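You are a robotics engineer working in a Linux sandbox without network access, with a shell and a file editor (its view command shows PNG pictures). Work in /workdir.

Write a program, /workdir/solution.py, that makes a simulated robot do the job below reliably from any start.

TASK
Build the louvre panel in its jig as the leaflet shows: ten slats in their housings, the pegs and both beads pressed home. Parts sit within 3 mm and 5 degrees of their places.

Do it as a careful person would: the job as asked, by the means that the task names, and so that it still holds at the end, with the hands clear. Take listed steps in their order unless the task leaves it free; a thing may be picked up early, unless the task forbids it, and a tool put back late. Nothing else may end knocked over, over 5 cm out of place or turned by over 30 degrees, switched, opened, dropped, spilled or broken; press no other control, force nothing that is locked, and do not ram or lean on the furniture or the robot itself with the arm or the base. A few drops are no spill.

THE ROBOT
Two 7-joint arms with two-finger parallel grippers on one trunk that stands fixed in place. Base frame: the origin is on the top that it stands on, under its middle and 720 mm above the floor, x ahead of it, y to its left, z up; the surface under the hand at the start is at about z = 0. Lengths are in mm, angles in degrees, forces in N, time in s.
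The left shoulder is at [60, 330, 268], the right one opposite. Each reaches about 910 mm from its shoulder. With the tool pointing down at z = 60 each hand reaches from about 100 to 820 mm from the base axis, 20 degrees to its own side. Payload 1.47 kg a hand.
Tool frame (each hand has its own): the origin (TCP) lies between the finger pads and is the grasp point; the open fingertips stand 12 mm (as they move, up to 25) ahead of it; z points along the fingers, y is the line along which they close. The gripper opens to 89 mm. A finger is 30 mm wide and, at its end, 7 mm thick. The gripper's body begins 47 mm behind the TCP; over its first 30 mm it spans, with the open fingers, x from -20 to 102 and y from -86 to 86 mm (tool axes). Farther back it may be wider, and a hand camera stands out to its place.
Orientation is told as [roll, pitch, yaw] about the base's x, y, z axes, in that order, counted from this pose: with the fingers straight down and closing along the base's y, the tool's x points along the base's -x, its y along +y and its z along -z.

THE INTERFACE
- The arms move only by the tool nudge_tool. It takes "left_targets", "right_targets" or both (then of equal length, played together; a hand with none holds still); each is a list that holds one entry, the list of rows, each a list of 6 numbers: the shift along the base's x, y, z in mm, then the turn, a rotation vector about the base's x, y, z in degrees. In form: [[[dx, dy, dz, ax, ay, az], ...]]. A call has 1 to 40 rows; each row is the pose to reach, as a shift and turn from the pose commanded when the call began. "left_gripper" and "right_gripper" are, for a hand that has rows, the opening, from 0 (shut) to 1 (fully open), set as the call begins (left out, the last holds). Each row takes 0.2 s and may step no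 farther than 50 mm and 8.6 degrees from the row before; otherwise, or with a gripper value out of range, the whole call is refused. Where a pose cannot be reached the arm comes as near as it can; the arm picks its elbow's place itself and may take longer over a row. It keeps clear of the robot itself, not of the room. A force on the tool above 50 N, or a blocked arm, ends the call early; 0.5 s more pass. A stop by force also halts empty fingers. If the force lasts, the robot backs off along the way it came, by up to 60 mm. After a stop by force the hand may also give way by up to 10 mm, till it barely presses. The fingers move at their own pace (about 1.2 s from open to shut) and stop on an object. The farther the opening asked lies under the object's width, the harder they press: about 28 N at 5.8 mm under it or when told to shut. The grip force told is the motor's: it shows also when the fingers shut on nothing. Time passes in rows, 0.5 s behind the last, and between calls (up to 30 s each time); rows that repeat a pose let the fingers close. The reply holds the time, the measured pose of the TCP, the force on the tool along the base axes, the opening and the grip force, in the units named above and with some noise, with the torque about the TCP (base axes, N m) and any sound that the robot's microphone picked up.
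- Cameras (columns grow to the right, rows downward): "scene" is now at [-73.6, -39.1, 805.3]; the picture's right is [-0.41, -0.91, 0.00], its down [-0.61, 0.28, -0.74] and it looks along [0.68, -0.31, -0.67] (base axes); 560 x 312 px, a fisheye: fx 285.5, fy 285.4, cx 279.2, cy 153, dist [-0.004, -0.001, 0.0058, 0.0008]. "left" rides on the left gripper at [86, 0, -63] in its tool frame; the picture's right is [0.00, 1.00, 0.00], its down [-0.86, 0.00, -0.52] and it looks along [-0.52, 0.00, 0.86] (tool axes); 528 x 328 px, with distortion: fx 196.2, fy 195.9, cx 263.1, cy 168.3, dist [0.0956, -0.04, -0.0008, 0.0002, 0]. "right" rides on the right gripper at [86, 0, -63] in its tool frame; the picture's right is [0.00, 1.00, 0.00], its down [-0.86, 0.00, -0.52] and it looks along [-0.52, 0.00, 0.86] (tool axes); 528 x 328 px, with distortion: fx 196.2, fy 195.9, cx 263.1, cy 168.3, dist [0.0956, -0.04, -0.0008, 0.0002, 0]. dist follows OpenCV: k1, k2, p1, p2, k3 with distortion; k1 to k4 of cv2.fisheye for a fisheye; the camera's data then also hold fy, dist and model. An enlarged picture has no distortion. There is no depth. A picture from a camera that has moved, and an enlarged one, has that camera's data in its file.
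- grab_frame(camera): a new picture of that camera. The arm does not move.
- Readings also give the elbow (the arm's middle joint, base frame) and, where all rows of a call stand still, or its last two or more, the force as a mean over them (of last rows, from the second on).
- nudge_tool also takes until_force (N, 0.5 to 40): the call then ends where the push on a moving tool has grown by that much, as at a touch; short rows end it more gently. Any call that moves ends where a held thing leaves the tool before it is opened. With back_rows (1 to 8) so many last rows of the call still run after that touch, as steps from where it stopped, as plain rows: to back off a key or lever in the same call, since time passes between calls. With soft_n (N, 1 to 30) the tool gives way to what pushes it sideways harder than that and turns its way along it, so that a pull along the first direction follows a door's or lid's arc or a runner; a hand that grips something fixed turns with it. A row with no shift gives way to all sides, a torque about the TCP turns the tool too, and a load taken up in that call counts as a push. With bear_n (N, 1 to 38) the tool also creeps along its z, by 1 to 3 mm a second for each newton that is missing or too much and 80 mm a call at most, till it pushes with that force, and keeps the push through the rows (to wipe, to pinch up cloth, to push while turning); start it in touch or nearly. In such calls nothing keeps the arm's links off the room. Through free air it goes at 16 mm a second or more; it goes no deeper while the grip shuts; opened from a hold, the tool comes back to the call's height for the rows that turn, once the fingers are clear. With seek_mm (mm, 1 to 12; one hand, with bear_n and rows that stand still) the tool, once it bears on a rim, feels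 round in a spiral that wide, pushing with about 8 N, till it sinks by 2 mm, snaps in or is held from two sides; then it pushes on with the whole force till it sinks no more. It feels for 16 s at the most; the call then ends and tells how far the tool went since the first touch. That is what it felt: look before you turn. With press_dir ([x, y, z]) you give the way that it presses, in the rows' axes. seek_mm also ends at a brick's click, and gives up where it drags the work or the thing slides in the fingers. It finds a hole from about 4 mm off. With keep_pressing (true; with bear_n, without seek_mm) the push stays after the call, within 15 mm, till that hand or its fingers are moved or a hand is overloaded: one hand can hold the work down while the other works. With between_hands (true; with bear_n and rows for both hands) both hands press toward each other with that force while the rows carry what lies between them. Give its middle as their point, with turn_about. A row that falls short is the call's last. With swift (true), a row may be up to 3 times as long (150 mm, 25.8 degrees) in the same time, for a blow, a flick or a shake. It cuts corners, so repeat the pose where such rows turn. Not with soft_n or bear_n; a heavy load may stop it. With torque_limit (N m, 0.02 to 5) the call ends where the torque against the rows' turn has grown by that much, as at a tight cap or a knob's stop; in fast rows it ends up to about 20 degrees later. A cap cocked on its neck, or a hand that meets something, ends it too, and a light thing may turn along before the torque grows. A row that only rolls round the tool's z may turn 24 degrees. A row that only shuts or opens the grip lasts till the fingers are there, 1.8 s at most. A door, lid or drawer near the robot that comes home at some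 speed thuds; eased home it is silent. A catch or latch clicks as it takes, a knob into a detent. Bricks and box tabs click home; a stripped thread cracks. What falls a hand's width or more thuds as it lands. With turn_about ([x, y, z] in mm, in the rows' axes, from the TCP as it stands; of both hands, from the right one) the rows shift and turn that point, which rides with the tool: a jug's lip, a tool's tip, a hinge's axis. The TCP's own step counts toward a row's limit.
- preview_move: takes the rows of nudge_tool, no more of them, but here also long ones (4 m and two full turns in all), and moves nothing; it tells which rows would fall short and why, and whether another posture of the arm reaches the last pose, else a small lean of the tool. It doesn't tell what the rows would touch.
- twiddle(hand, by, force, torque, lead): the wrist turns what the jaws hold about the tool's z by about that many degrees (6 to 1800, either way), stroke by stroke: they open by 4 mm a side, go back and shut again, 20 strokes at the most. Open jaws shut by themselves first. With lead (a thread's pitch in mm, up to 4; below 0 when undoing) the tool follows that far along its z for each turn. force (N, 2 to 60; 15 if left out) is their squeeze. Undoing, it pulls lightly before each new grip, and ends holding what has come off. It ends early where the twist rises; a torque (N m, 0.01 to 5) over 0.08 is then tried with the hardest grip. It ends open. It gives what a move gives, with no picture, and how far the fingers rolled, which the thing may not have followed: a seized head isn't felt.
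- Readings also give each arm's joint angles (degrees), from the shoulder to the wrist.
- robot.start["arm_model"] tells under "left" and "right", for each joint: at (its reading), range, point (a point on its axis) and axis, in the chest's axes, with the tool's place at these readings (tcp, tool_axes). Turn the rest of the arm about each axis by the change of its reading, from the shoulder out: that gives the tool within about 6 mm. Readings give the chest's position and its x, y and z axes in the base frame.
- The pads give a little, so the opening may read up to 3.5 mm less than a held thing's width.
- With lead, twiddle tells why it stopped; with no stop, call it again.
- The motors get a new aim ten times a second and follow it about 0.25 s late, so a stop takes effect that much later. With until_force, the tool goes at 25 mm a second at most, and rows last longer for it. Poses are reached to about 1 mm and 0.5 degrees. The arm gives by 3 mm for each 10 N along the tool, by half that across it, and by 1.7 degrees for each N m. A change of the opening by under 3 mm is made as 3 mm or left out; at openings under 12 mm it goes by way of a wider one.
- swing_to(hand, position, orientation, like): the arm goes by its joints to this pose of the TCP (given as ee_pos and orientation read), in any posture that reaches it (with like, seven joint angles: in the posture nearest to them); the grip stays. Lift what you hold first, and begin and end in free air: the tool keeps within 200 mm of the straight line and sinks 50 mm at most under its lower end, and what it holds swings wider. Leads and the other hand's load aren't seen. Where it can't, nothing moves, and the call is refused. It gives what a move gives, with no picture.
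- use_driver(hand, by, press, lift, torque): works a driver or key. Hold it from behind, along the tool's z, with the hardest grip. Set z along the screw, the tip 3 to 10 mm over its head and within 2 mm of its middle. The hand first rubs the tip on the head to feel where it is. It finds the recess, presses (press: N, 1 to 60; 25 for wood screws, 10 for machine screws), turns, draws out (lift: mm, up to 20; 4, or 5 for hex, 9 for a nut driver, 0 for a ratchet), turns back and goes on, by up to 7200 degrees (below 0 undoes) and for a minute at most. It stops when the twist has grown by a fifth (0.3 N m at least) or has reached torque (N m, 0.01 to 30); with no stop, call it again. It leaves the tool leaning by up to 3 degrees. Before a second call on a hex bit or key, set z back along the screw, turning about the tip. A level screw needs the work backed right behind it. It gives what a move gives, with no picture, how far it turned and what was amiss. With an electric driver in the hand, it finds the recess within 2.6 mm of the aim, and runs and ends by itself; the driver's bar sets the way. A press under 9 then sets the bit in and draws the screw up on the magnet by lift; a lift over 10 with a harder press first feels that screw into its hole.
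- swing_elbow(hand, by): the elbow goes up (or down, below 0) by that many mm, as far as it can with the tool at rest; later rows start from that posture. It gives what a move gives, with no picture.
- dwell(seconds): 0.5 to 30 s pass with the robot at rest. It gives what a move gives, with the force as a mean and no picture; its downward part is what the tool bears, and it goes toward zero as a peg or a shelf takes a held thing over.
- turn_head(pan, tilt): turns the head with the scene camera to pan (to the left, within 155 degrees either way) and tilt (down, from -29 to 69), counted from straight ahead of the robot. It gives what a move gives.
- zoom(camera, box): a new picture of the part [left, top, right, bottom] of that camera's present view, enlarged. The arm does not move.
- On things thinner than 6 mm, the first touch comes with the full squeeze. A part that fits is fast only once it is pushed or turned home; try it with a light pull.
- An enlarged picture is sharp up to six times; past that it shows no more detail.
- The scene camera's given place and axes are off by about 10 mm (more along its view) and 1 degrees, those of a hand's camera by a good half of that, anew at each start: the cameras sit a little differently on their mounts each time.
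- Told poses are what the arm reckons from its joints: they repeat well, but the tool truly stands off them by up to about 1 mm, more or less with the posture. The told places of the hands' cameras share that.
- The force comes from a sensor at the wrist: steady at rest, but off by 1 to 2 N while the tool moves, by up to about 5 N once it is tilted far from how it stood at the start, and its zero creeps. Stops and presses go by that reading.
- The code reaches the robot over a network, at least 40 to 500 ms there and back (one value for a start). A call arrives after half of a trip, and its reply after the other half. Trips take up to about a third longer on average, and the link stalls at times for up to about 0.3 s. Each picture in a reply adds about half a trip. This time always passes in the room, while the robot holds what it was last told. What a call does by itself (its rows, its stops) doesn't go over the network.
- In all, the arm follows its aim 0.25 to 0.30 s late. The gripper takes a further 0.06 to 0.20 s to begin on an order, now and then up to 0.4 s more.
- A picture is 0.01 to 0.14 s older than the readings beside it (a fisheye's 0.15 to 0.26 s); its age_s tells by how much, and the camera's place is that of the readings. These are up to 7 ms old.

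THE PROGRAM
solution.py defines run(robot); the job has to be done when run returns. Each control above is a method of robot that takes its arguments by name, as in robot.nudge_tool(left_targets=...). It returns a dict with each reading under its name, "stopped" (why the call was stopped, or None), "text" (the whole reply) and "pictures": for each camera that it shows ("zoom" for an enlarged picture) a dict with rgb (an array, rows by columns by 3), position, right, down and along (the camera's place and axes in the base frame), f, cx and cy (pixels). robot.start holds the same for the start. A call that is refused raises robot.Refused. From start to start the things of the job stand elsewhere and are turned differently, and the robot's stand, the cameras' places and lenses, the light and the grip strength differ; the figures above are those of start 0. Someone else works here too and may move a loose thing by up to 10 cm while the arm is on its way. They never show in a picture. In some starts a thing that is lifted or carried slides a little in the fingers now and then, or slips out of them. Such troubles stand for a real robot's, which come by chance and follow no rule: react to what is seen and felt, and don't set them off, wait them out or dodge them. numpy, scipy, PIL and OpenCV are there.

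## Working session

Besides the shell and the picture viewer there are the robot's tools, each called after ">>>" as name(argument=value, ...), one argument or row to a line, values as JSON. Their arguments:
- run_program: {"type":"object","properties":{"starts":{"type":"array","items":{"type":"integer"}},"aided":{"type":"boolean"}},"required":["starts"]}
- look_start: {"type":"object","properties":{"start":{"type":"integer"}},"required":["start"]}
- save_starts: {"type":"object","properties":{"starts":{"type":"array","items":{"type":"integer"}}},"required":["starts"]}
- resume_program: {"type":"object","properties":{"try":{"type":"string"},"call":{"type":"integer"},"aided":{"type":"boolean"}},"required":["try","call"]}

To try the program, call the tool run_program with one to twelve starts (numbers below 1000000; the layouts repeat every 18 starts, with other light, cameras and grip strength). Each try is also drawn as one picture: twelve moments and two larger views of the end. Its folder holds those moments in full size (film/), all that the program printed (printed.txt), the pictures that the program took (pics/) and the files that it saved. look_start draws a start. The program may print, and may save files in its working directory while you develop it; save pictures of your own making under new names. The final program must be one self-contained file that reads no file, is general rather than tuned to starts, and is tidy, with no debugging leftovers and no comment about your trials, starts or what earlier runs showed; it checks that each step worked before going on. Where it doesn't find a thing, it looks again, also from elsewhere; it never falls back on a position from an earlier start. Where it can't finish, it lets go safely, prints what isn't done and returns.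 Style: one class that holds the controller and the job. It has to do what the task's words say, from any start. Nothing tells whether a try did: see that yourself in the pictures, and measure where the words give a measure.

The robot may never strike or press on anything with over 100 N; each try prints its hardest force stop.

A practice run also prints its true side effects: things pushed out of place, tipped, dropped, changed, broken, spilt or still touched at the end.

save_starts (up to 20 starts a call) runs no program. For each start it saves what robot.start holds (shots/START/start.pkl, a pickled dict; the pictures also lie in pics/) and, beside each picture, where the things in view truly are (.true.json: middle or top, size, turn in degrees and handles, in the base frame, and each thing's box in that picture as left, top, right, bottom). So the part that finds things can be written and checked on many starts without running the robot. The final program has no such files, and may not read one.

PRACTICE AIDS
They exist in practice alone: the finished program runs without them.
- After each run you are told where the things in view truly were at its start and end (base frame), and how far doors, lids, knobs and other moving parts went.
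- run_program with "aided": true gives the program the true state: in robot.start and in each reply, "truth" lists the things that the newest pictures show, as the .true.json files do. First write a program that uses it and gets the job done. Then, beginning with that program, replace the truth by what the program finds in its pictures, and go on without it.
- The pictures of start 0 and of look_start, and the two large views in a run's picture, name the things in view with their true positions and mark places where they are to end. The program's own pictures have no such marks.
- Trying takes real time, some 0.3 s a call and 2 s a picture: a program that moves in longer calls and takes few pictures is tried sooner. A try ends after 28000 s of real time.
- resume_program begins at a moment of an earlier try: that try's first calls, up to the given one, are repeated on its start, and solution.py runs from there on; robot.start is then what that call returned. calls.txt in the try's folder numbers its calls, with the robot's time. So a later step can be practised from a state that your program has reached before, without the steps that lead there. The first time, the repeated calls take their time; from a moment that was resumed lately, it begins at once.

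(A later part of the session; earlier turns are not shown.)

```bash
cd /workdir; ls runs | tail -12; cat runs/039_start64/log.txt | head -50; cat runs/039_start64/calls.txt; wc -l src/*.py
```

```text
035_start50
036_start50
037_start46
038_start54
038_start55
038_start56
038_start57
039_start58
039_start59
039_start60
039_start64
039_start68
. #3 l  [355.0, 425.3, 333.7] F [-0.2, 0.0, 0.3] T [0.01, -0.04, -0.01] w 88.9 J [123, -103, -20, 117, -59, 156, -176]  
. #4 l  [354.8, 425.2, 333.9] F [0.0, -0.1, 0.1] T [0.02, 0.0, 0.0] w 88.9 J [123, -103, -20, 117, -59, 156, -175]  
. #5 l  [354.8, 425.2, 333.9] F [-0.2, -0.2, 0.2] T [0.03, -0.03, 0.01] w 88.9 J [123, -103, -20, 117, -59, 156, -175]  
END t=11 calls 5 cpu 0
1 4.6 s nudge_tool
2 6.3 s nudge_tool
3 9.0 s nudge_tool
4 9.8 s nudge_tool
5 10.8 s nudge_tool
  461 src/a_geometry.py
   36 src/b_class.py
  292 src/c_vision.py
  131 src/d_motion.py
   71 src/e_plan.py
  467 src/f_job.py
 1458 total
```

```bash
cd /workdir; cat src/a_geometry.py src/b_class.py
```

```text
"""Builds a louvre panel in its jig with two arms and their hand cameras.

Poses are 4 x 4 matrices in the base frame, lengths are mm and angles degrees. A box is the
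matrix that maps the cube from -1 to 1 onto it. An edge sample is four vectors: a point, the
stretch of edge around it and the normals of the two faces that meet there. A part's own x runs along
its length, a peg's towards its head; the z of the others points up when they are built in.
"""
from contextlib import suppress
from itertools import product
from types import SimpleNamespace as Record

import cv2
import numpy as np
from numpy.linalg import inv, norm
from scipy.spatial.transform import Rotation

X, Y, Z = np.eye(3)
SIDES = (-1, 1)
DOWN = np.diag([-1.0, 1, -1, 1])
SHOULDERS = {'right': np.array([60.0, -330, 268]), 'left': np.array([60.0, 330, 268])}
OTHER = {'right': 'left', 'left': 'right'}
FULLY_OPEN = 88.8
HOUSINGS = -127.7 + 28 * np.arange(10)
VIVID = 3 * np.eye(3) - 2 / 3


def unit(v):
    return v / np.maximum(norm(v, axis=-1, keepdims=True), 1e-9)


def frame(place=(0, 0, 0), turn=(0, 0, 0)):
    """The pose with this origin, turned by this rotation vector."""
    pose = np.eye(4)
    pose[:3, :3] = cv2.Rodrigues(np.radians(np.array(turn, float)))[0]
    pose[:3, 3] = place
    return pose


def turn_of(pose):
    return Rotation.from_matrix(pose[:3, :3]).as_rotvec(degrees=True)


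def apply(pose, points):
    return np.asarray(points, float) @ pose[:3, :3].T + pose[:3, 3]


def box(x, y, z):
    low, high = np.sort(np.array([x, y, z], float)).T
    return frame((low + high) / 2) @ np.diag([*(high - low) / 2, 1])


def grown(boxes, margin):
    boxes = np.array(boxes)
    boxes[:, :3, :3] *= 1 + margin / norm(boxes[:, :3, :3], axis=1, keepdims=True)
    return boxes


def extent(boxes):
    """The lowest and the highest coordinates that the boxes reach."""
    sizes = abs(boxes[:, :3, :3]).sum(2)
    return np.array([(boxes[:, :3, 3] - sizes).min(0), (boxes[:, :3, 3] + sizes).max(0)])


def gap(ours, theirs):
    """The least distance between two sets of boxes; below zero they overlap."""
    apart = ours[:, None, :3, 3] - theirs[None, :, :3, 3]
    sizes = [abs(b[:, :3, :3]).sum(2) for b in (ours, theirs)]
    i, j = np.nonzero((abs(apart) - sizes[0][:, None] - sizes[1][None]).max(2) < 20)
    if not len(i):
        return 20.0
    a, b = ours[i, :3, :3].transpose(0, 2, 1), theirs[j, :3, :3].transpose(0, 2, 1)
    axes = unit(np.concatenate([a, b, np.cross(a[:, :, None], b[:, None]).reshape(-1, 9, 3) + 1e-6 * X], 1))
    spans = abs(axes @ np.concatenate([a, b], 1).transpose(0, 2, 1)).sum(2)
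    return (abs(axes @ apart[i, j, :, None])[..., 0] - spans).max(1).min()


def first_hit(boxes, starts, ends):
    """The share of each line from a start to an end that lies before the first box."""
    back = inv(boxes)
    a, b = (np.atleast_2d(p) @ back[:, :3, :3].transpose(0, 2, 1) + back[:, None, :3, 3] for p in (starts, ends))
    rate = 1 / (b - a + 1e-12)
    middle, half = -a * rate, abs(rate)
    enter, leave = (middle - half).max(2), (middle + half).min(2)
    return np.where((enter < leave) & (leave > 0), enter, 1).min(0).clip(0, 1)


def gripper(opening):
    """The hand's boxes in its tool frame; the first two are the fingertips."""
    tip, inner = tip_reach(opening), opening / 2
    fingers = [((-half, half), (side * inner, side * (inner + thick)), (tip - back, tip - front))
               for half, thick, front, back in ((15, 8.5, 0, 18), (15, 14, 18, 36), (15, 22, 36, 56), (12, 42, 56, 105))
               for side in SIDES]
    body = [((-24, 24), (-52, 52), (-100, -47)), ((-38, 38), (-50, 50), (-250, -85)), ((-57, -30), (-18, 18), (-125, -72)),
            ((72, 104), (-22, 22), (-95, -66))]
    return np.array([box(*ranges) for ranges in fingers + body])


def tip_reach(opening):
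    """How far the fingertips stand ahead of the tool's origin."""
    return np.interp(opening, (0, 6, 26, 40, 60, 88.8), (24.3, 25.1, 25.1, 24.2, 21.2, 12.1))


def grip(spot, yaw, depth, width, cost):
    """A way to hold a part: the tool's pose in the part's frame, with the fingertips that deep under the spot."""
    pose = spot @ frame(turn=yaw * Z) @ DOWN @ frame((depth - tip_reach(width)) * Z)
    return Record(pose=pose, depth=depth, width=width, cost=cost)


def bar_grips(across, up, depths, stride):
    grips = []
    for face, stage, pitch, yaw, depth in product((0, 90, 180, 270), range(-2, 3), (-20, 0, 20), (0, 180), depths):
        corners = apply(frame(turn=-face * X), [(0, -across, up[0]), (0, across, up[1])])
        spot = frame(turn=face * X) @ frame((stage * stride, corners[:, 1].mean(), corners[:, 2].max()), pitch * Y)
        grips.append(grip(spot, yaw, depth, np.ptp(corners[:, 1]), stage ** 2 + abs(pitch) / 5 + 3 * (depth < depths[0])))
    return grips


def peg_grips():
    """Grips on the head from its end, and on the shank or the head from the side."""
    grips = []
    for roll in (frame(turn=angle * X) for angle in range(0, 360, 45)):
        grips += [grip(roll @ frame(21 * X, (90 + pitch) * Y), 0, depth, 12.6, cost)
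                  for pitch, depth, cost in ((0, 10, 0), (-15, 8, 5), (15, 8, 5), (-25, 6, 10), (25, 6, 10))]
        grips += [grip(roll @ frame(x * X), yaw, depth, width, cost) for yaw in (0, 180)
                  for x, depth, width, cost in ((-13, 7, 8, 0), (-13, 2.5, 8, 2), (22, 7, 12.6, 0), (22, 4, 12.6, 2))]
    return grips


def pinches(form, pose):
    """Grips on the corners of a part that lies awry, good only for taking it to a better place."""
    grips, ahead = [], np.degrees(np.arctan2(pose[1, 0], pose[0, 0]))
    shares, yaws = ([0], range(0, 360, 30)) if form is PEG else (np.arange(-3, 4) * 0.27, (0, 180))
    for share, yaw, roll, pitch in product(shares, yaws, (-24, -12, 0, 12, 24), (-20, 0, 20)):
        spot = inv(pose) @ frame(apply(pose, share * form.half * X), (ahead + yaw) * Z) @ frame(turn=(roll, pitch, 0))
        points = apply(inv(spot), form.edges[:, 0])
        _, y, z = points[abs(points[:, 0]) < 12].T
        if len(y) and np.ptp(y) < 60:
            spot = spot @ frame((0, y.min() + np.ptp(y) / 2, min(z[y < y.min() + 1].max(), z[y > y.max() - 1].max())))
            grips += [grip(spot, 0, depth, np.ptp(y), 8 * share ** 2 + abs(pitch) / 5 - depth) for depth in (5, 2, 0)]
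    return grips


def line(start, end, face, other):
    start, end = np.array(start, float), np.array(end, float)
    count = int(np.ceil(norm(end - start) ** 0.75 / 2.5))
    step = (end - start) / count
    return [[start + step * (i + 0.5), step, face, other] for i in range(count)]


def ring(radius, count=16):
    angles = np.arange(count) * 2 * np.pi / count
    return radius * np.c_[np.cos(angles), np.sin(angles)]


def hole(middle, radius, face):
    return [[np.add(middle, (radius * x, radius * y, 0)), (-y * radius * 0.8, x * radius * 0.8, 0), face, face] for x, y in ring(1, 8)]


def prism(outline, low, high, axes=(X, Y, Z)):
    """The edges of an anticlockwise outline in the first two axes, drawn out along the third."""
    corners = np.array(outline, float)
    following = np.roll(corners, -1, 0)
    faces = unit((following - corners) @ [-Y, X])
    edges = []
    for a, b, face, before in zip(corners, following, faces, np.roll(faces, 1, 0)):
        edges += line((*a, low), (*b, low), face, -Z) + line((*a, high), (*b, high), face, Z)
        edges += line((*a, low), (*a, high), face, before)
    return list(np.array(edges) @ np.array(axes))


def turned(profile, count=16):
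    """The edges of a solid turned about x; the profile lists x and radius from end to end."""
    (x, radius), edges = np.transpose(profile), []
    slopes = unit(np.c_[-np.diff(radius), np.diff(x)])
    for angle in np.arange(count) * 360 / count:
        outs = [frame(turn=(angle + more * 180 / count) * X)[:3, 1] for more in (-1, 0, 1)]
        faces = [slopes @ [X, out] for out in outs]
        points = np.outer(x, X) + np.outer(radius, outs[1])
        for i in range(1, len(x) - 1):
            edges.append([points[i], np.cross(X, outs[1]) * radius[i] * 2 * np.pi / count, faces[1][i - 1], faces[1][i]])
            if i < len(x) - 2:
                edges += line(points[i], points[i + 1], faces[0][i], faces[2][i])
    return edges


def block(x, y, z):
    x, y, z = np.sort([x, y, z])
    return prism([(x[0], y[0]), (x[1], y[0]), (x[1], y[1]), (x[0], y[1])], *z)


def wooden(red, yellow, level):
    return (red > -0.035) & (yellow > np.maximum(red + 0.02, 0.11)) | (level > 240)


def green(red, yellow, level):
    return (red < -0.06) & (yellow > 0.02)


def brown(red, yellow, level):
    return (red > 0.24) & (yellow > 0.26) & (yellow < 1.6 * red)


def shape(name, blocks, edges=None, colour=wooden, alike=(0 * Z,), leads=None, grips=()):
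    """A thing's boxes, edges and colour, the turns that leave it looking the same, its leads and its grips."""
    edges = [edge for ranges in blocks for edge in block(*ranges)] if edges is None else edges
    return Record(name=name, boxes=np.array([box(*ranges) for ranges in blocks]), edges=np.reshape(edges, (-1, 4, 3)),
                  half=np.abs(blocks).max((0, 2)), colour=colour, alike=np.array([frame(turn=turn) for turn in alike]),
                  leads=leads, grips=grips)


def leads(starts, across, up, faces=(0, 90, 180, 270), yaws=(0, 180), rolls=(-32, -16, 0, 16, 32, 45)):
    """The poses in which an upper long edge of a bar runs along x from the origin."""
    poses = []
    for start, face, yaw, roll, side in product(starts, faces, yaws, rolls, SIDES):
        lying = frame(turn=yaw * Z) @ frame(turn=face * X)
        corners = apply(lying, [(0, -across, up[0]), (0, across, up[1])])
        corner = -start, np.sort(corners[:, 1])[max(side, 0)], corners[:, 2].max()
        poses.append(frame(turn=roll * X) @ frame(np.negative(corner)) @ lying)
    return np.array(poses)


def lapped(name, length, shoulder, width, lap, holes, marks=(), alike=(0 * Z,)):
    """A frame member whose ends are halved; lap is the side, up or down, that is cut away."""
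    outline = [(-length, -17), (length, -17), (length, 0), (shoulder, 0), (shoulder, 17), (-shoulder, 17),
               (-shoulder, 0), (-length, 0)]
    edges = prism(outline, -width, width, (X, lap * Z, Y)) + list(marks)
    for side in SIDES:
        edges += hole((side * holes, 0, 0), 4.1, lap * Z) + hole((side * holes, 0, -17 * lap), 4.1, -lap * Z)
    blocks = [((-length, length), (-width, width), (0, -17 * lap)), ((-shoulder, shoulder), (-width, width), (0, 17 * lap))]
    return shape(name, blocks, edges, wooden, alike, leads((length, shoulder), width, (-17, 17), yaws=(0, 180)[len(alike) - 1:]),
                 bar_grips(width, (-17, 17), (19.5, 12), length / 5))


def stile(name, side):
    """A stile with its housings on this side."""
    marks = [edge for end in SIDES for edge in hole((100 * end, 5.2 * side, 17), 2.6, Z)]
    for middle in HOUSINGS:
        near, far = middle + 9.9, middle + 23.2
        marks += line((near, 9 * side, 17), (far, 9 * side, 17), Z, Z)
        for x, wall in ((near, middle - 4.7), (far, middle + 4.7)):
            marks += line((x, 9 * side, 17), (x, 18 * side, 17), Z, Z)
            marks += line((wall - 7, 18 * side, -7), (wall + 11, 18 * side, 11), side * Y, side * Y)
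    form = lapped(name, 190, 149.4, 18, 1, 170, marks)
    x, y, z = form.edges[:, 0].T
    mouth = (y == 18 * side) & (z == 17) & (form.edges[:, 1, 0] != 0) & (x > -120) & ((x + 120) % 28 < 17)
    form.edges = form.edges[~mouth]
    return form


def jig(hinge_stile, seat):
    """The packer and the fences, and the same with the hinge stile in them."""
    blocks = [((-63, 63), (-140, 140), (15, 18))]
    for i, j in product(SIDES, SIDES):
        blocks += [((100.6 * i, 112.6 * i), (150 * j, 190 * j), (15, 26.3)), ((66 * i, 100 * i), (190.6 * j, 202.6 * j), (15, 26.3))]
    bare = shape('jig', blocks)
    loaded = shape('jig', blocks, leads=np.concatenate([leads([140], 63, (15, 18), [0], rolls=[0]) @ frame(turn=90 * Z),
                                                        leads([63], 140, (15, 18), [0], rolls=[0])]))
    edges = hinge_stile.edges @ seat[:3, :3].T
    edges[:, 0] += seat[:3, 3]
    loaded.edges = np.concatenate([bare.edges, edges])
    loaded.boxes = np.concatenate([bare.boxes, seat @ hinge_stile.boxes])
    return bare, loaded


HINGE_STILE, STILE = stile('hinge stile', -1), stile('closing stile', 1)
RAIL = lapped('rail', 100, 63.3, 20, -1, 82, alike=(0 * Z, 180 * Z))
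SLAT = shape('slat', [((-72, 72), (-3, 3), (-16.1, 16.1)), ((-72, 72), (-0.8, 0.8), (-18, 18))],
             prism([(3, -16.1), (3, 16.1), (0.8, 18), (-0.8, 18), (-3, 16.1), (-3, -16.1), (-0.8, -18), (0.8, -18)],
                   -72, 72, (Y, Z, X)),
             green, (0 * Z, 180 * X, 180 * Y, 180 * Z), leads([72], 3, (-17, 17), (0, 90), [0]),
             bar_grips(3, (-18, 18), (9, 5), 20))
BEAD = shape('bead', [((-148, 148), (-13, 13), (-1, 6.8)), ((-148, 148), (-10.4, 10.4), (0, 9))] +
             [((x - 2, x + 2), (-2, 2), (-9, -1)) for x in (-100, 100)],
             prism([(13, -1), (13, 6.8), (10.4, 9), (-10.4, 9), (-13, 6.8), (-13, -1)], -148, 148, (Y, Z, X)),
             wooden, (0 * Z, 180 * Z), leads([148], 13, (-1, 8), yaws=[0]), bar_grips(13, (-1, 9), (8, 5), 38))
PEG = shape('peg', [((-21, 9), (-2.8, 2.8), (-2.8, 2.8)), ((9, 21), (-4.4, 4.4), (-4.4, 4.4))],
            turned([(-21, 0), (-21, 2.4), (-18.8, 3.8), (9, 3.8), (9, 4.9), (10.5, 6.3), (19.4, 6.3), (21, 5.1), (21, 0)]),
            brown, [turn * X for turn in range(0, 360, 15)],
            [frame(turn=yaw * Z) @ frame(turn=-rise * Y) @ frame(-15 * X)
             for rise, step in ((90, 360), (75, 45), (55, 30), (35, 20), (20, 15), (5, 15), (-15, 15))
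             for yaw in range(0, 360, step)], peg_grips())
HINGE_SEAT = frame((-82, 0, 32), 90 * Z)
JIG, LOADED_JIG = jig(HINGE_STILE, HINGE_SEAT)
HOLDERS = shape('holders', [((127, 153), (-456, -316), (15, 47.5))] +
                [((x - 10, x + 10), (-306, -220), (15, 25)) for x in (-75, 125)] +
                [((x - 7, x + 7), (228, 450), (15, 26.5)) for x in (-110, -10, 60, 160)])
BOARD = shape('board', [((-141, 192), (-460, 458), (0, 15))])
ROOM = shape('table and leaflet', [((-600, 235), (-560, 700), (-30, 0))] +
             [((-400, -158 - 19 * i), (-320, 380), (0, 45 * i + 45)) for i in range(6)], [])
TABLE = box((-260, 280), (-580, 640), (-5, 100))


def seat(name, form, place, turn, hover, shorts, opening, play, way=Z, seek=0, aside=0 * Y, snap=0):
    """Where a part belongs in the jig's frame, and how it gets there.

    It is lined up at hover mm along way and felt in, by a spiral as wide as seek or else by steps along its length
    while it keeps aside. It counts as entered within play of the end, is let go with the fingers at that opening one
    of the shorts before the end, and is then pressed home with the force snap if it is a push fit.
    """
    return Record(name=name, shape=form, pose=frame(place, turn), hover=hover, shorts=shorts, opening=opening, play=play,
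                  way=way, seek=seek, aside=aside, snap=snap)


SEATS = ([seat('hinge stile', HINGE_STILE, (-82, 0, 32), 90 * Z, 40, (0, 4), 52, 7, seek=3),
          seat('closing stile', STILE, (82, 0, 32), 90 * Z, 20, (0, 4), 52, 7, seek=3)] +
         [seat(f'rail {n + 1}', RAIL, (0, 170 * side, 32), 0 * Z, 30, (0, 4), 54, 10, aside=2 * side * Y)
          for n, side in enumerate((1, -1))] +
         [seat(f'peg {n + 1}', PEG, (x, y, 39), -90 * Y, 50, (12,), 26, 20, seek=3, snap=35)
          for n, (y, x) in enumerate(product((170, -170), (82, -82)))] +
         [seat(f'slat {n + 1}', SLAT, (0, y, 32), -45 * X, 48, (15, 20, 26, 30), 11, 34, unit(Y + Z))
          for n, y in enumerate(HOUSINGS[::-1])] +
         [seat(f'bead {n + 1}', BEAD, (x, 0, 50), 90 * Z, 18, (0, 3), 42, 6.5, seek=4, snap=36)
          for n, x in enumerate((76.8, -76.8))])
SUPPLY = ([(HINGE_STILE, HINGE_SEAT), (STILE, frame((163, 0, 32), 90 * Z))] +
          [(RAIL, frame((-30, y, 32))) for y in (-353, -425)] + [(BEAD, frame((25, y, 26))) for y in (-236, -290)] +
          [(SLAT, frame((x, 245 + 47 * i, 33))) for x in (-60, 110) for i in range(5)] +
          [(PEG, frame((140, -332 - 36 * i, 39), -90 * Y)) for i in range(4)])


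def solid(things):
    return np.concatenate([np.zeros((0, 4, 4))] + [t.pose @ t.shape.boxes for t in things if t.pose is not None])


def inward(edges):
    return edges[:, 0] - 3.3 * unit(edges[:, 2] + edges[:, 3])


def facing(edges, eye):
    """Which edges can be seen from the eye; a round surface shows only its outline."""
    front = ((eye[..., None, None, :] - edges[:, :1]) * edges[:, 2:]).sum(-1) > 0
    bend = (edges[:, 2] * edges[:, 3]).sum(1)
    return np.where((bend > 0.72) & (bend < 0.999), front[..., 0] ^ front[..., 1], front.any(-1))


def levers(axes, points, ways):
    """How far each point goes along its way for a shift along, or a turn about, each of the axes."""
    ways = ways @ axes[:3, :3]
    return np.c_[ways, np.radians(np.cross(apply(inv(axes), points), ways))]


def sample(image, spots):
    return cv2.remap(image, spots.astype(np.float32), None, cv2.INTER_LINEAR, borderMode=cv2.BORDER_REPLICATE)


def heading(ways, slack=0):
    """Which of eight directions in a picture the ways have, give or take the slack."""
    eighths = np.arctan2(ways[..., 1], ways[..., 0]) * 8 / np.pi
    return np.array([(eighths + more).round().astype(int) % 8 for more in {0, -slack, slack}])


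def same(form, pose, other, distance, angle):
    """Whether two poses of a shape lie within that distance and angle of each other."""
    change = inv(other) @ pose
    cosine = change[0, 0] if form is PEG else max((np.trace(change @ turn) - 2) / 2 for turn in form.alike)
    return norm(change[:3, 3]) < distance and cosine > np.cos(np.radians(angle))


def among(form, pose, others, distance, angle):
    return any(same(form, pose, other, distance, angle) for other in others)


def along(lines):
    """Poses at either end of each line, with x along it and y level."""
    lines = np.concatenate([lines, lines[:, ::-1]])
    ways = unit(lines[:, 1] - lines[:, 0])
    level = unit(np.cross(Z, ways))
    poses = np.tile(np.eye(4), (len(lines), 1, 1))
    poses[:, :3] = np.stack([ways, level, np.cross(ways, level), lines[:, 0]], -1)
    return poses


def upright(way):
    """The turn that takes the base's z to this direction."""
    return unit(np.cross(Z, way)) * np.degrees(np.arccos(np.clip(way[2], -1, 1)))


def jumps(*ranges):
    """All combinations of shifts along x and z and turns about y, each given as its limits and its step."""
    return np.array([frame((x, 0, z), pitch * Y) for x, z, pitch in product(*(np.arange(a, b + 1, step) for a, b, step in ranges))])


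LYING = (3, 3, 0.4, 0.3, 0.3, 2)
FLIPS = np.array([frame(turn=180 * axis) for axis in (0 * X, X, Y, Z)])
LENGTHWISE = jumps((-100, 100, 4), (0, 0, 1), (0, 0, 1))
SIDEWAYS = np.array([frame((x, y, 0)) for x, y in product(range(-9, 10, 3), repeat=2)])
IN_FINGERS = np.concatenate([jumps((0, 0, 1), (-4, 8, 4), (-42, 42, 3)), jumps((-24, 24, 4), (0, 0, 1), (0, 0, 1))])
IN_SEAT = jumps((0, 0, 1), (0, 36, 3), (-12, 12, 4))


def pointing(place, yaw=180, lean=0 * Z):
    """The tool's pose with the fingers down, turned by yaw and then leaned by that rotation vector."""
    return frame(place, lean) @ frame(turn=yaw * Z) @ DOWN


def backed(tools, distance):
    return tools @ frame(-distance * Z)


def leaning(tools):
    return np.degrees(np.arccos(np.clip(-tools[..., 2, 2], -1, 1)))


def bearing(hand, point):
    x, y, _ = point - SHOULDERS[hand]
    return np.degrees(np.arctan2(y, x))


def nearer(point):
    return 'left' if point[1] > 0 else 'right'


def swept(tool, opening, distances=(0, 20, 45)):
    """The hand's boxes on its way to this pose."""
    return np.concatenate([backed(tool, distance) @ gripper(opening) for distance in distances])


def cramp(room):
    """The cost of having only so much room."""
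    return max(4 - room, 0) ** 2 / 4 if room > 0.3 else np.inf


def strain(hand, tools):
    """The cost of the arm's posture, elbow up, at these poses of the tool; infinite where it is of no use.

    A low upper arm would lie on the leaflet, a straight wrist is singular and the wrist's roll has its limits.
    """
    z, reach = tools[..., :3, 2], tools[..., :3, 3] - SHOULDERS[hand]
    forearm = unit(reach * (1, 1, 0))
    for _ in range(3):
        out = unit(np.cross(np.cross(z, forearm), z))
        wrist = reach - 247 * z - 76 * out
        span = norm(wrist, axis=-1)
        rise = np.arcsin(wrist[..., 2] / span)
        at_shoulder, at_wrist = (np.arccos(np.clip((a * a + span ** 2 - b * b) / (2 * a * span), -1, 1))
                                 for a, b in ((297.7, 351.2), (351.2, 297.7)))
        slope = (rise - at_wrist - np.radians(12.7))[..., None]
        forearm = unit(wrist * (1, 1, 0)) * np.cos(slope) + Z * np.sin(slope)
    pitch = 79.8 - np.degrees(rise + at_shoulder)
    bend, roll = (np.degrees(np.arccos((a * b).sum(-1).clip(-1, 1))) for a, b in ((forearm, z), (out, tools[..., :3, 0])))
    cost = (pitch - 41).clip(0) ** 2 / 10 + 6 * (pitch - 48).clip(0) + (30 - bend).clip(0) ** 2 / 20 + (roll / 90) ** 2
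    return np.where((pitch < 57) & (bend > 15) & (bend < 150) & (roll < 155) & (span > 200) & (out[..., 2] < 0.8), cost, np.inf)


def between(hand, start, end, step):
    """Poses from the start to the end, a row apart, on the way that keeps the wrist's roll in its range."""
    def split(tool):
        lean = upright(-tool[:3, 2])
        x, y = (frame(turn=-lean) @ tool @ DOWN)[:2, 0]
        ahead = bearing(hand, backed(tool, 150)[:3, 3])
        return np.r_[tool[:3, 3], lean, (np.degrees(np.arctan2(y, x)) - ahead) % 360 + ahead]

    start, end = split(start), split(end)
    change = end - start
    count = int(max(norm(change[:3]) / step, (norm(change[3:6]) + abs(change[6])) / 8)) + 1
    return [pointing(row[:3], row[6], row[3:6]) for row in np.linspace(start, end, count + 1)[1:]]


PARKS = {'right': pointing((360, -430, 300)), 'left': pointing((350, 480, 300))}
EASY_POSTURE = [0, 0, 0, 120, 0, 60, 0]
MEETINGS = np.array([frame((x, y, 140), yaw * Z) @ frame(turn=spin * Y)
                     for x, y, yaw, spin in product((0, 50), (-80, 0, 80), (-25, 0, 25), range(0, 360, 45))])


class Louvre:
    """The controller of the two arms and the job that they do."""

    SEEN = 0.33     # the agreement from which a thing counts as seen where it was expected
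    FOUND = 0.45    # the same for a thing that was searched for

    def __init__(self, robot):
        self.robot, self.reading = robot, robot.start
        self.aim = {hand: self.tool(hand) for hand in OTHER}
        self.samples = dict.fromkeys(OTHER, 1)
        self.mount = {camera: np.eye(4) for camera in (*OTHER, 'scene')}
        self.cast = {camera: np.zeros(2) for camera in self.mount}
        self.overview = robot.start['pictures']['scene']
        self.jig = Record(shape=JIG, pose=None)
        self.bench = [Record(shape=form, pose=None) for form in (HOLDERS, BOARD, ROOM)]
        self.parts = []
        self.hold = None
        self.snapped = self.balked = False
        self.drags = 0

    def known(self, *but):
        """The things whose poses are known, but for these."""
        return [t for t in [self.jig, *self.bench, *self.parts] if t.pose is not None and not any(t is b for b in but)]

    def loose(self, form=None):
        return [part for part in self.parts if part.seat is None and (form is None or part.shape is form)]

    def filled(self, seat):
        return any(part.seat is seat for part in self.parts)

    def lose(self, part):
        """Forgets the part's pose but for where to begin looking."""
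        part.last, part.pose, part.seat, part.sought, part.phantoms = part.pose, None, None, False, []
```

```bash
cd /workdir; cat src/d_motion.py src/e_plan.py
```

```text
    # Moving

    def tool(self, hand):
        pose = frame(self.reading[hand + '_ee_pos'])
        pose[:3, :3] = Rotation.from_euler('xyz', self.reading[hand + '_orientation'], degrees=True).as_matrix()
        return pose @ DOWN

    def width(self, hand):
        return self.reading[hand + '_grip_width']

    def hand_boxes(self, hand):
        return self.tool(hand) @ gripper(self.width(hand))

    def call(self, control, **arguments):
        """Uses a control of the robot and keeps what the reply tells."""
        reply = getattr(self.robot, control)(**arguments)
        self.reading = {**self.reading, **reply}
        self.snapped |= any(row.startswith('heard') and 'snap' in row for row in reply['text'].splitlines())
        if self.hold:
            self.hold.part.pose = self.tool(self.hold.hand) @ inv(self.hold.pose)
        return reply

    def move(self, hand, *poses, step=40, rest=0, opening=None, **options):
        """Takes the tool through the poses; returns whether a touch ended the way.

        Rows count from the commanded pose, which no reply gives: it is reckoned along, and evened out with the
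        measured pose after each free move.
        """
        path = [self.aim[hand]]
        for pose in poses or path[:]:
            path += between(hand, path[-1], pose, step)
        path = path[1:] + path[-1:] * rest
        free = poses and not options
        if opening is not None:
            options[hand + '_gripper'] = float(opening / FULLY_OPEN)
        while path:
            start = self.aim[hand]
            rows = np.array([np.r_[pose[:3, 3] - start[:3, 3], turn_of(pose @ inv(start))] for pose in path[:40]])
            rows = rows[:20] if norm(rows[:, 3:], axis=1).max() > 165 else rows
            stopped = self.call('nudge_tool', **{hand + '_targets': [rows.tolist()]}, **options)['stopped'] or ''
            self.aim[hand], path, tool = path[len(rows) - 1], path[len(rows):], self.tool(hand)
            touched = "on the row's line" in stopped
            if touched:
                way = unit(rows[-1, :3])
                self.aim[hand], self.samples[hand] = frame(way * (way @ (tool - start)[:3, 3])) @ start, 1
            elif stopped or 'bear_n' in options:
                self.aim[hand], self.samples[hand] = tool, 0
            elif free and not path:
                self.samples[hand] = min(self.samples[hand] + 1, 8)
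                miss = inv(self.aim[hand]) @ tool
                share = 1 if norm(miss[:3, 3]) > 4 else 1 / self.samples[hand]
                self.aim[hand] = self.aim[hand] @ frame(share * miss[:3, 3], share * turn_of(miss))
            if self.hold and self.hold.hand == hand and ('left the tool' in stopped or self.width(hand) < 2):
                part, self.hold = self.hold.part, None
                self.lose(part)
                raise RuntimeError(f'the {part.shape.name} slipped out of the fingers')
            if stopped and free:
                raise RuntimeError(f'the {hand} arm was stopped on its way')
            if stopped:
                return True
        return False

    def shift(self, hand, by, **options):
        return self.move(hand, frame(by) @ self.aim[hand], **options)

    def travel(self, hand, goal, opening=None):
        """Takes the tool to the goal along the lowest way that keeps it and its load clear of everything."""
        if not self.hold and goal is not PARKS[hand]:
            self.park(OTHER[hand])
            self.unwind(hand)
        start, world = self.aim[hand], self.known()
        boxes = gripper(max(self.width(hand), opening or 0))
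        if self.hold and self.hold.hand == hand:
            form, world = self.hold.part.shape, self.known(self.hold.part)
            boxes = np.concatenate([boxes, inv(self.hold.pose) @ grown(form.boxes, form.half.max() / 12)])
        world = np.concatenate([solid(world), self.hand_boxes(OTHER[hand])])
        ways = []
        for level in min(start[2, 3], goal[2, 3]) + np.arange(0, 260, 15):
            ends = [frame(max(level - pose[2, 3], 0) * Z) @ pose for pose in (start, goal)]
            ways.append((min(gap(pose @ boxes, world) for pose in [ends[0], *between(hand, *ends, 20)]), ends))
            if ways[-1][0] > 15:
                break
        room, ends = max(ways, key=lambda way: way[0])
        if room < 0:
            raise RuntimeError(f'there is no free way for the {hand} hand')
        self.move(hand, *ends, goal, step=20 if self.hold else 35, opening=opening)
        if norm((self.tool(hand) - goal)[:3, 3]) > 10:
            raise RuntimeError(f'the {hand} hand fell short')
        if not self.hold:
            self.raise_elbow(hand)

    def raise_elbow(self, hand):
        """Brings a sunken elbow up again, unless that would turn the right shoulder's bulge towards the leaflet."""
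        twist = self.reading[hand + '_joint angles'][2]
        if abs(twist) > 28 and (hand == 'left' or twist > 0 or bearing(hand, self.aim[hand][:3, 3]) > 0):
            with suppress(self.robot.Refused):
                self.call('swing_elbow', hand=hand, by=40)
                self.aim[hand], self.samples[hand] = self.tool(hand), 1

    def unwind(self, hand):
        """Swings an arm whose shoulder or wrist has flipped over back into its usual posture, high in the air."""
        angles = self.reading[hand + '_joint angles']
        if abs(angles[2]) > 90 or angles[5] < 0:
            self.park(hand)
            self.shift(hand, 80 * Z)
            with suppress(self.robot.Refused):
                self.call('swing_to', hand=hand, position=self.reading[hand + '_ee_pos'],
                          orientation=self.reading[hand + '_orientation'], like=EASY_POSTURE)
                self.aim[hand], self.samples[hand] = self.tool(hand), 1

    def park(self, hand):
        if norm((self.aim[hand] - PARKS[hand])[:3, 3]) > 20:
            self.travel(hand, PARKS[hand])

    def look_at(self, hand, point, height, yaw=0, zoom=()):
        """Views of the point from about that high above it, with the hand turned by yaw from its easiest posture."""
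        out, world, options = unit((point - SHOULDERS[hand]) * (1, 1, 0)), solid(self.known()), []
        for lean, back, rise in product((0, 15, 30), range(0, 241, 30), range(0, 161, 40)):
            tool = backed(pointing(point - back * out, bearing(hand, point) + 180 + yaw, lean * np.cross(-Z, out)), height + rise)
            options.append((strain(hand, tool) + lean / 10 + (back + rise) / 15, tool))
        for cost, tool in sorted(options, key=lambda option: option[0]):
            if cost < np.inf and gap(tool @ gripper(FULLY_OPEN), world) > 15:
                self.travel(hand, tool, FULLY_OPEN)
                return self.see(hand, *zoom)
        return []

    def look_down(self, x, y):
        """A wide view from high above this place."""
        self.travel(nearer((x, y)), pointing((x - 30, y, 300), lean=-25 * Y), FULLY_OPEN)
        return self.see(nearer((x, y)))

    # Planning

    def ways_to_pick(self, part, grips):
        """The holds with which the part can be taken from where it lies, each as a chain of one with its cost."""
        world, chains = solid(self.known(part)), []
        tools = part.pose @ np.reshape([g.pose for g in grips], (-1, 4, 4))
        for hand in OTHER:
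            costs = np.where(leaning(tools) < 50, strain(hand, tools) + (leaning(tools) / 20) ** 2, np.inf)
            for g, tool, cost in zip(grips, tools, costs):
                if cost < np.inf:
                    shut = gap(tool @ gripper(g.width), world)
                    tight, opening = min((cramp(min(shut, gap(swept(tool, g.width + spare), world))) + extra, g.width + spare)
                                         for spare, extra in ((18, 0), (10, 2), (6, 5)))
                    hold = Record(hand=hand, part=part, pose=g.pose, width=g.width, opening=opening, depth=g.depth,
                                  exact=grips is part.shape.grips)
                    chains.append((cost + g.cost + tight, [hold]))
        return [chain for chain in chains if chain[0] < np.inf]

    def way_to_seat(self, hold, seat, world, turns):
        """The cost of seating a part from this hold, the best of these turns in the seat and how short to let go."""
        tools = self.jig.pose @ seat.pose @ turns @ hold.pose
        way = self.jig.pose[:3, :3] @ seat.way
        costs = np.where(tools[:, :3, 2] @ way < -0.75, strain(hold.hand, tools), np.inf)
        options = [(np.inf, 0, 0)]
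        for i in np.argsort(costs)[:6]:
            for extra, short in enumerate(seat.shorts if costs[i] < min(options)[0] else ()):
                boxes = np.concatenate([frame(short * way) @ tools[i] @ gripper(width) for width in (hold.width, seat.opening)])
                options.append((costs[i] + 2 * extra + cramp(gap(boxes, world)), i, short))
        cost, i, short = min(options)
        return cost, turns[i], short

    def way_to_meet(self, giver, taker):
        """The cost of passing a part from one hold to another, and the part's pose for that."""
        room = gap(swept(giver.pose, giver.width, [0]), swept(taker.pose, taker.width + 14, (0, 25)))
        if room > 2:
            room = min(room, gap(swept(giver.pose, giver.width + 14, (0, 25)), swept(taker.pose, taker.width, [0])))
        if room <= 2:
            return np.inf, None
        across = unit((backed(giver.pose, 200) - backed(taker.pose, 200))[:3, 3]) * np.sign(SHOULDERS[giver.hand][1])
        ahead = unit(np.cross(across, 0.01 * (X + 2 * Y + 3 * Z) - giver.pose[:3, 2] - taker.pose[:3, 2]))
        middle = frame((giver.pose + taker.pose)[:3, 3] / 2)
        middle[:3, :3] = np.c_[ahead, across, np.cross(ahead, across)]
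        poses = frame(self.jig.pose[0, 3] * X) @ MEETINGS @ inv(middle)
        costs = sum(strain(h.hand, poses @ h.pose) + (leaning(poses @ h.pose) / 50) ** 2 for h in (giver, taker))
        costs += strain(taker.hand, backed(poses @ taker.pose, 100)) / 2
        return costs.min() + cramp(room - 2), poses[costs.argmin()]

    def plan(self, part, seat):
        """The cheapest chain of holds from where the part is into the seat, with at most two changes of hands."""
        world, seating, best = solid(self.known(part)), {}, (np.inf, [])

        def to_seat(hold):
            key = hold.hand, id(hold.pose)
            if key not in seating:
                seating[key] = self.way_to_seat(hold, seat, world, part.shape.alike)[0]
            return seating[key]

        chains = [(0, [self.hold])] if self.hold else self.ways_to_pick(part, part.shape.grips)
        for changes_left, breadth in ((2, 24), (1, 40), (0, 0)):
            best = min([best] + [(cost + to_seat(holds[-1]), holds) for cost, holds in chains], key=lambda chain: chain[0])
            chains = sorted((chain for chain in chains if chain[0] + 20 < best[0]), key=lambda chain: chain[0])
            longer = []
            for hand, g in product(OTHER, part.shape.grips):
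                hold = Record(hand=OTHER[hand], part=part, pose=g.pose, width=g.width, opening=g.width + 14, exact=True)
                givers = [chain for chain in chains if chain[1][-1].hand == hand][:breadth]
                if givers and (changes_left > 1 or to_seat(hold) < np.inf):
                    longer.append(min(((cost + 15 + g.cost + self.way_to_meet(holds[-1], hold)[0], holds + [hold])
                                       for cost, holds in givers), key=lambda chain: chain[0]))
            chains = [chain for chain in longer if chain[0] < np.inf]
        return best[1]
```

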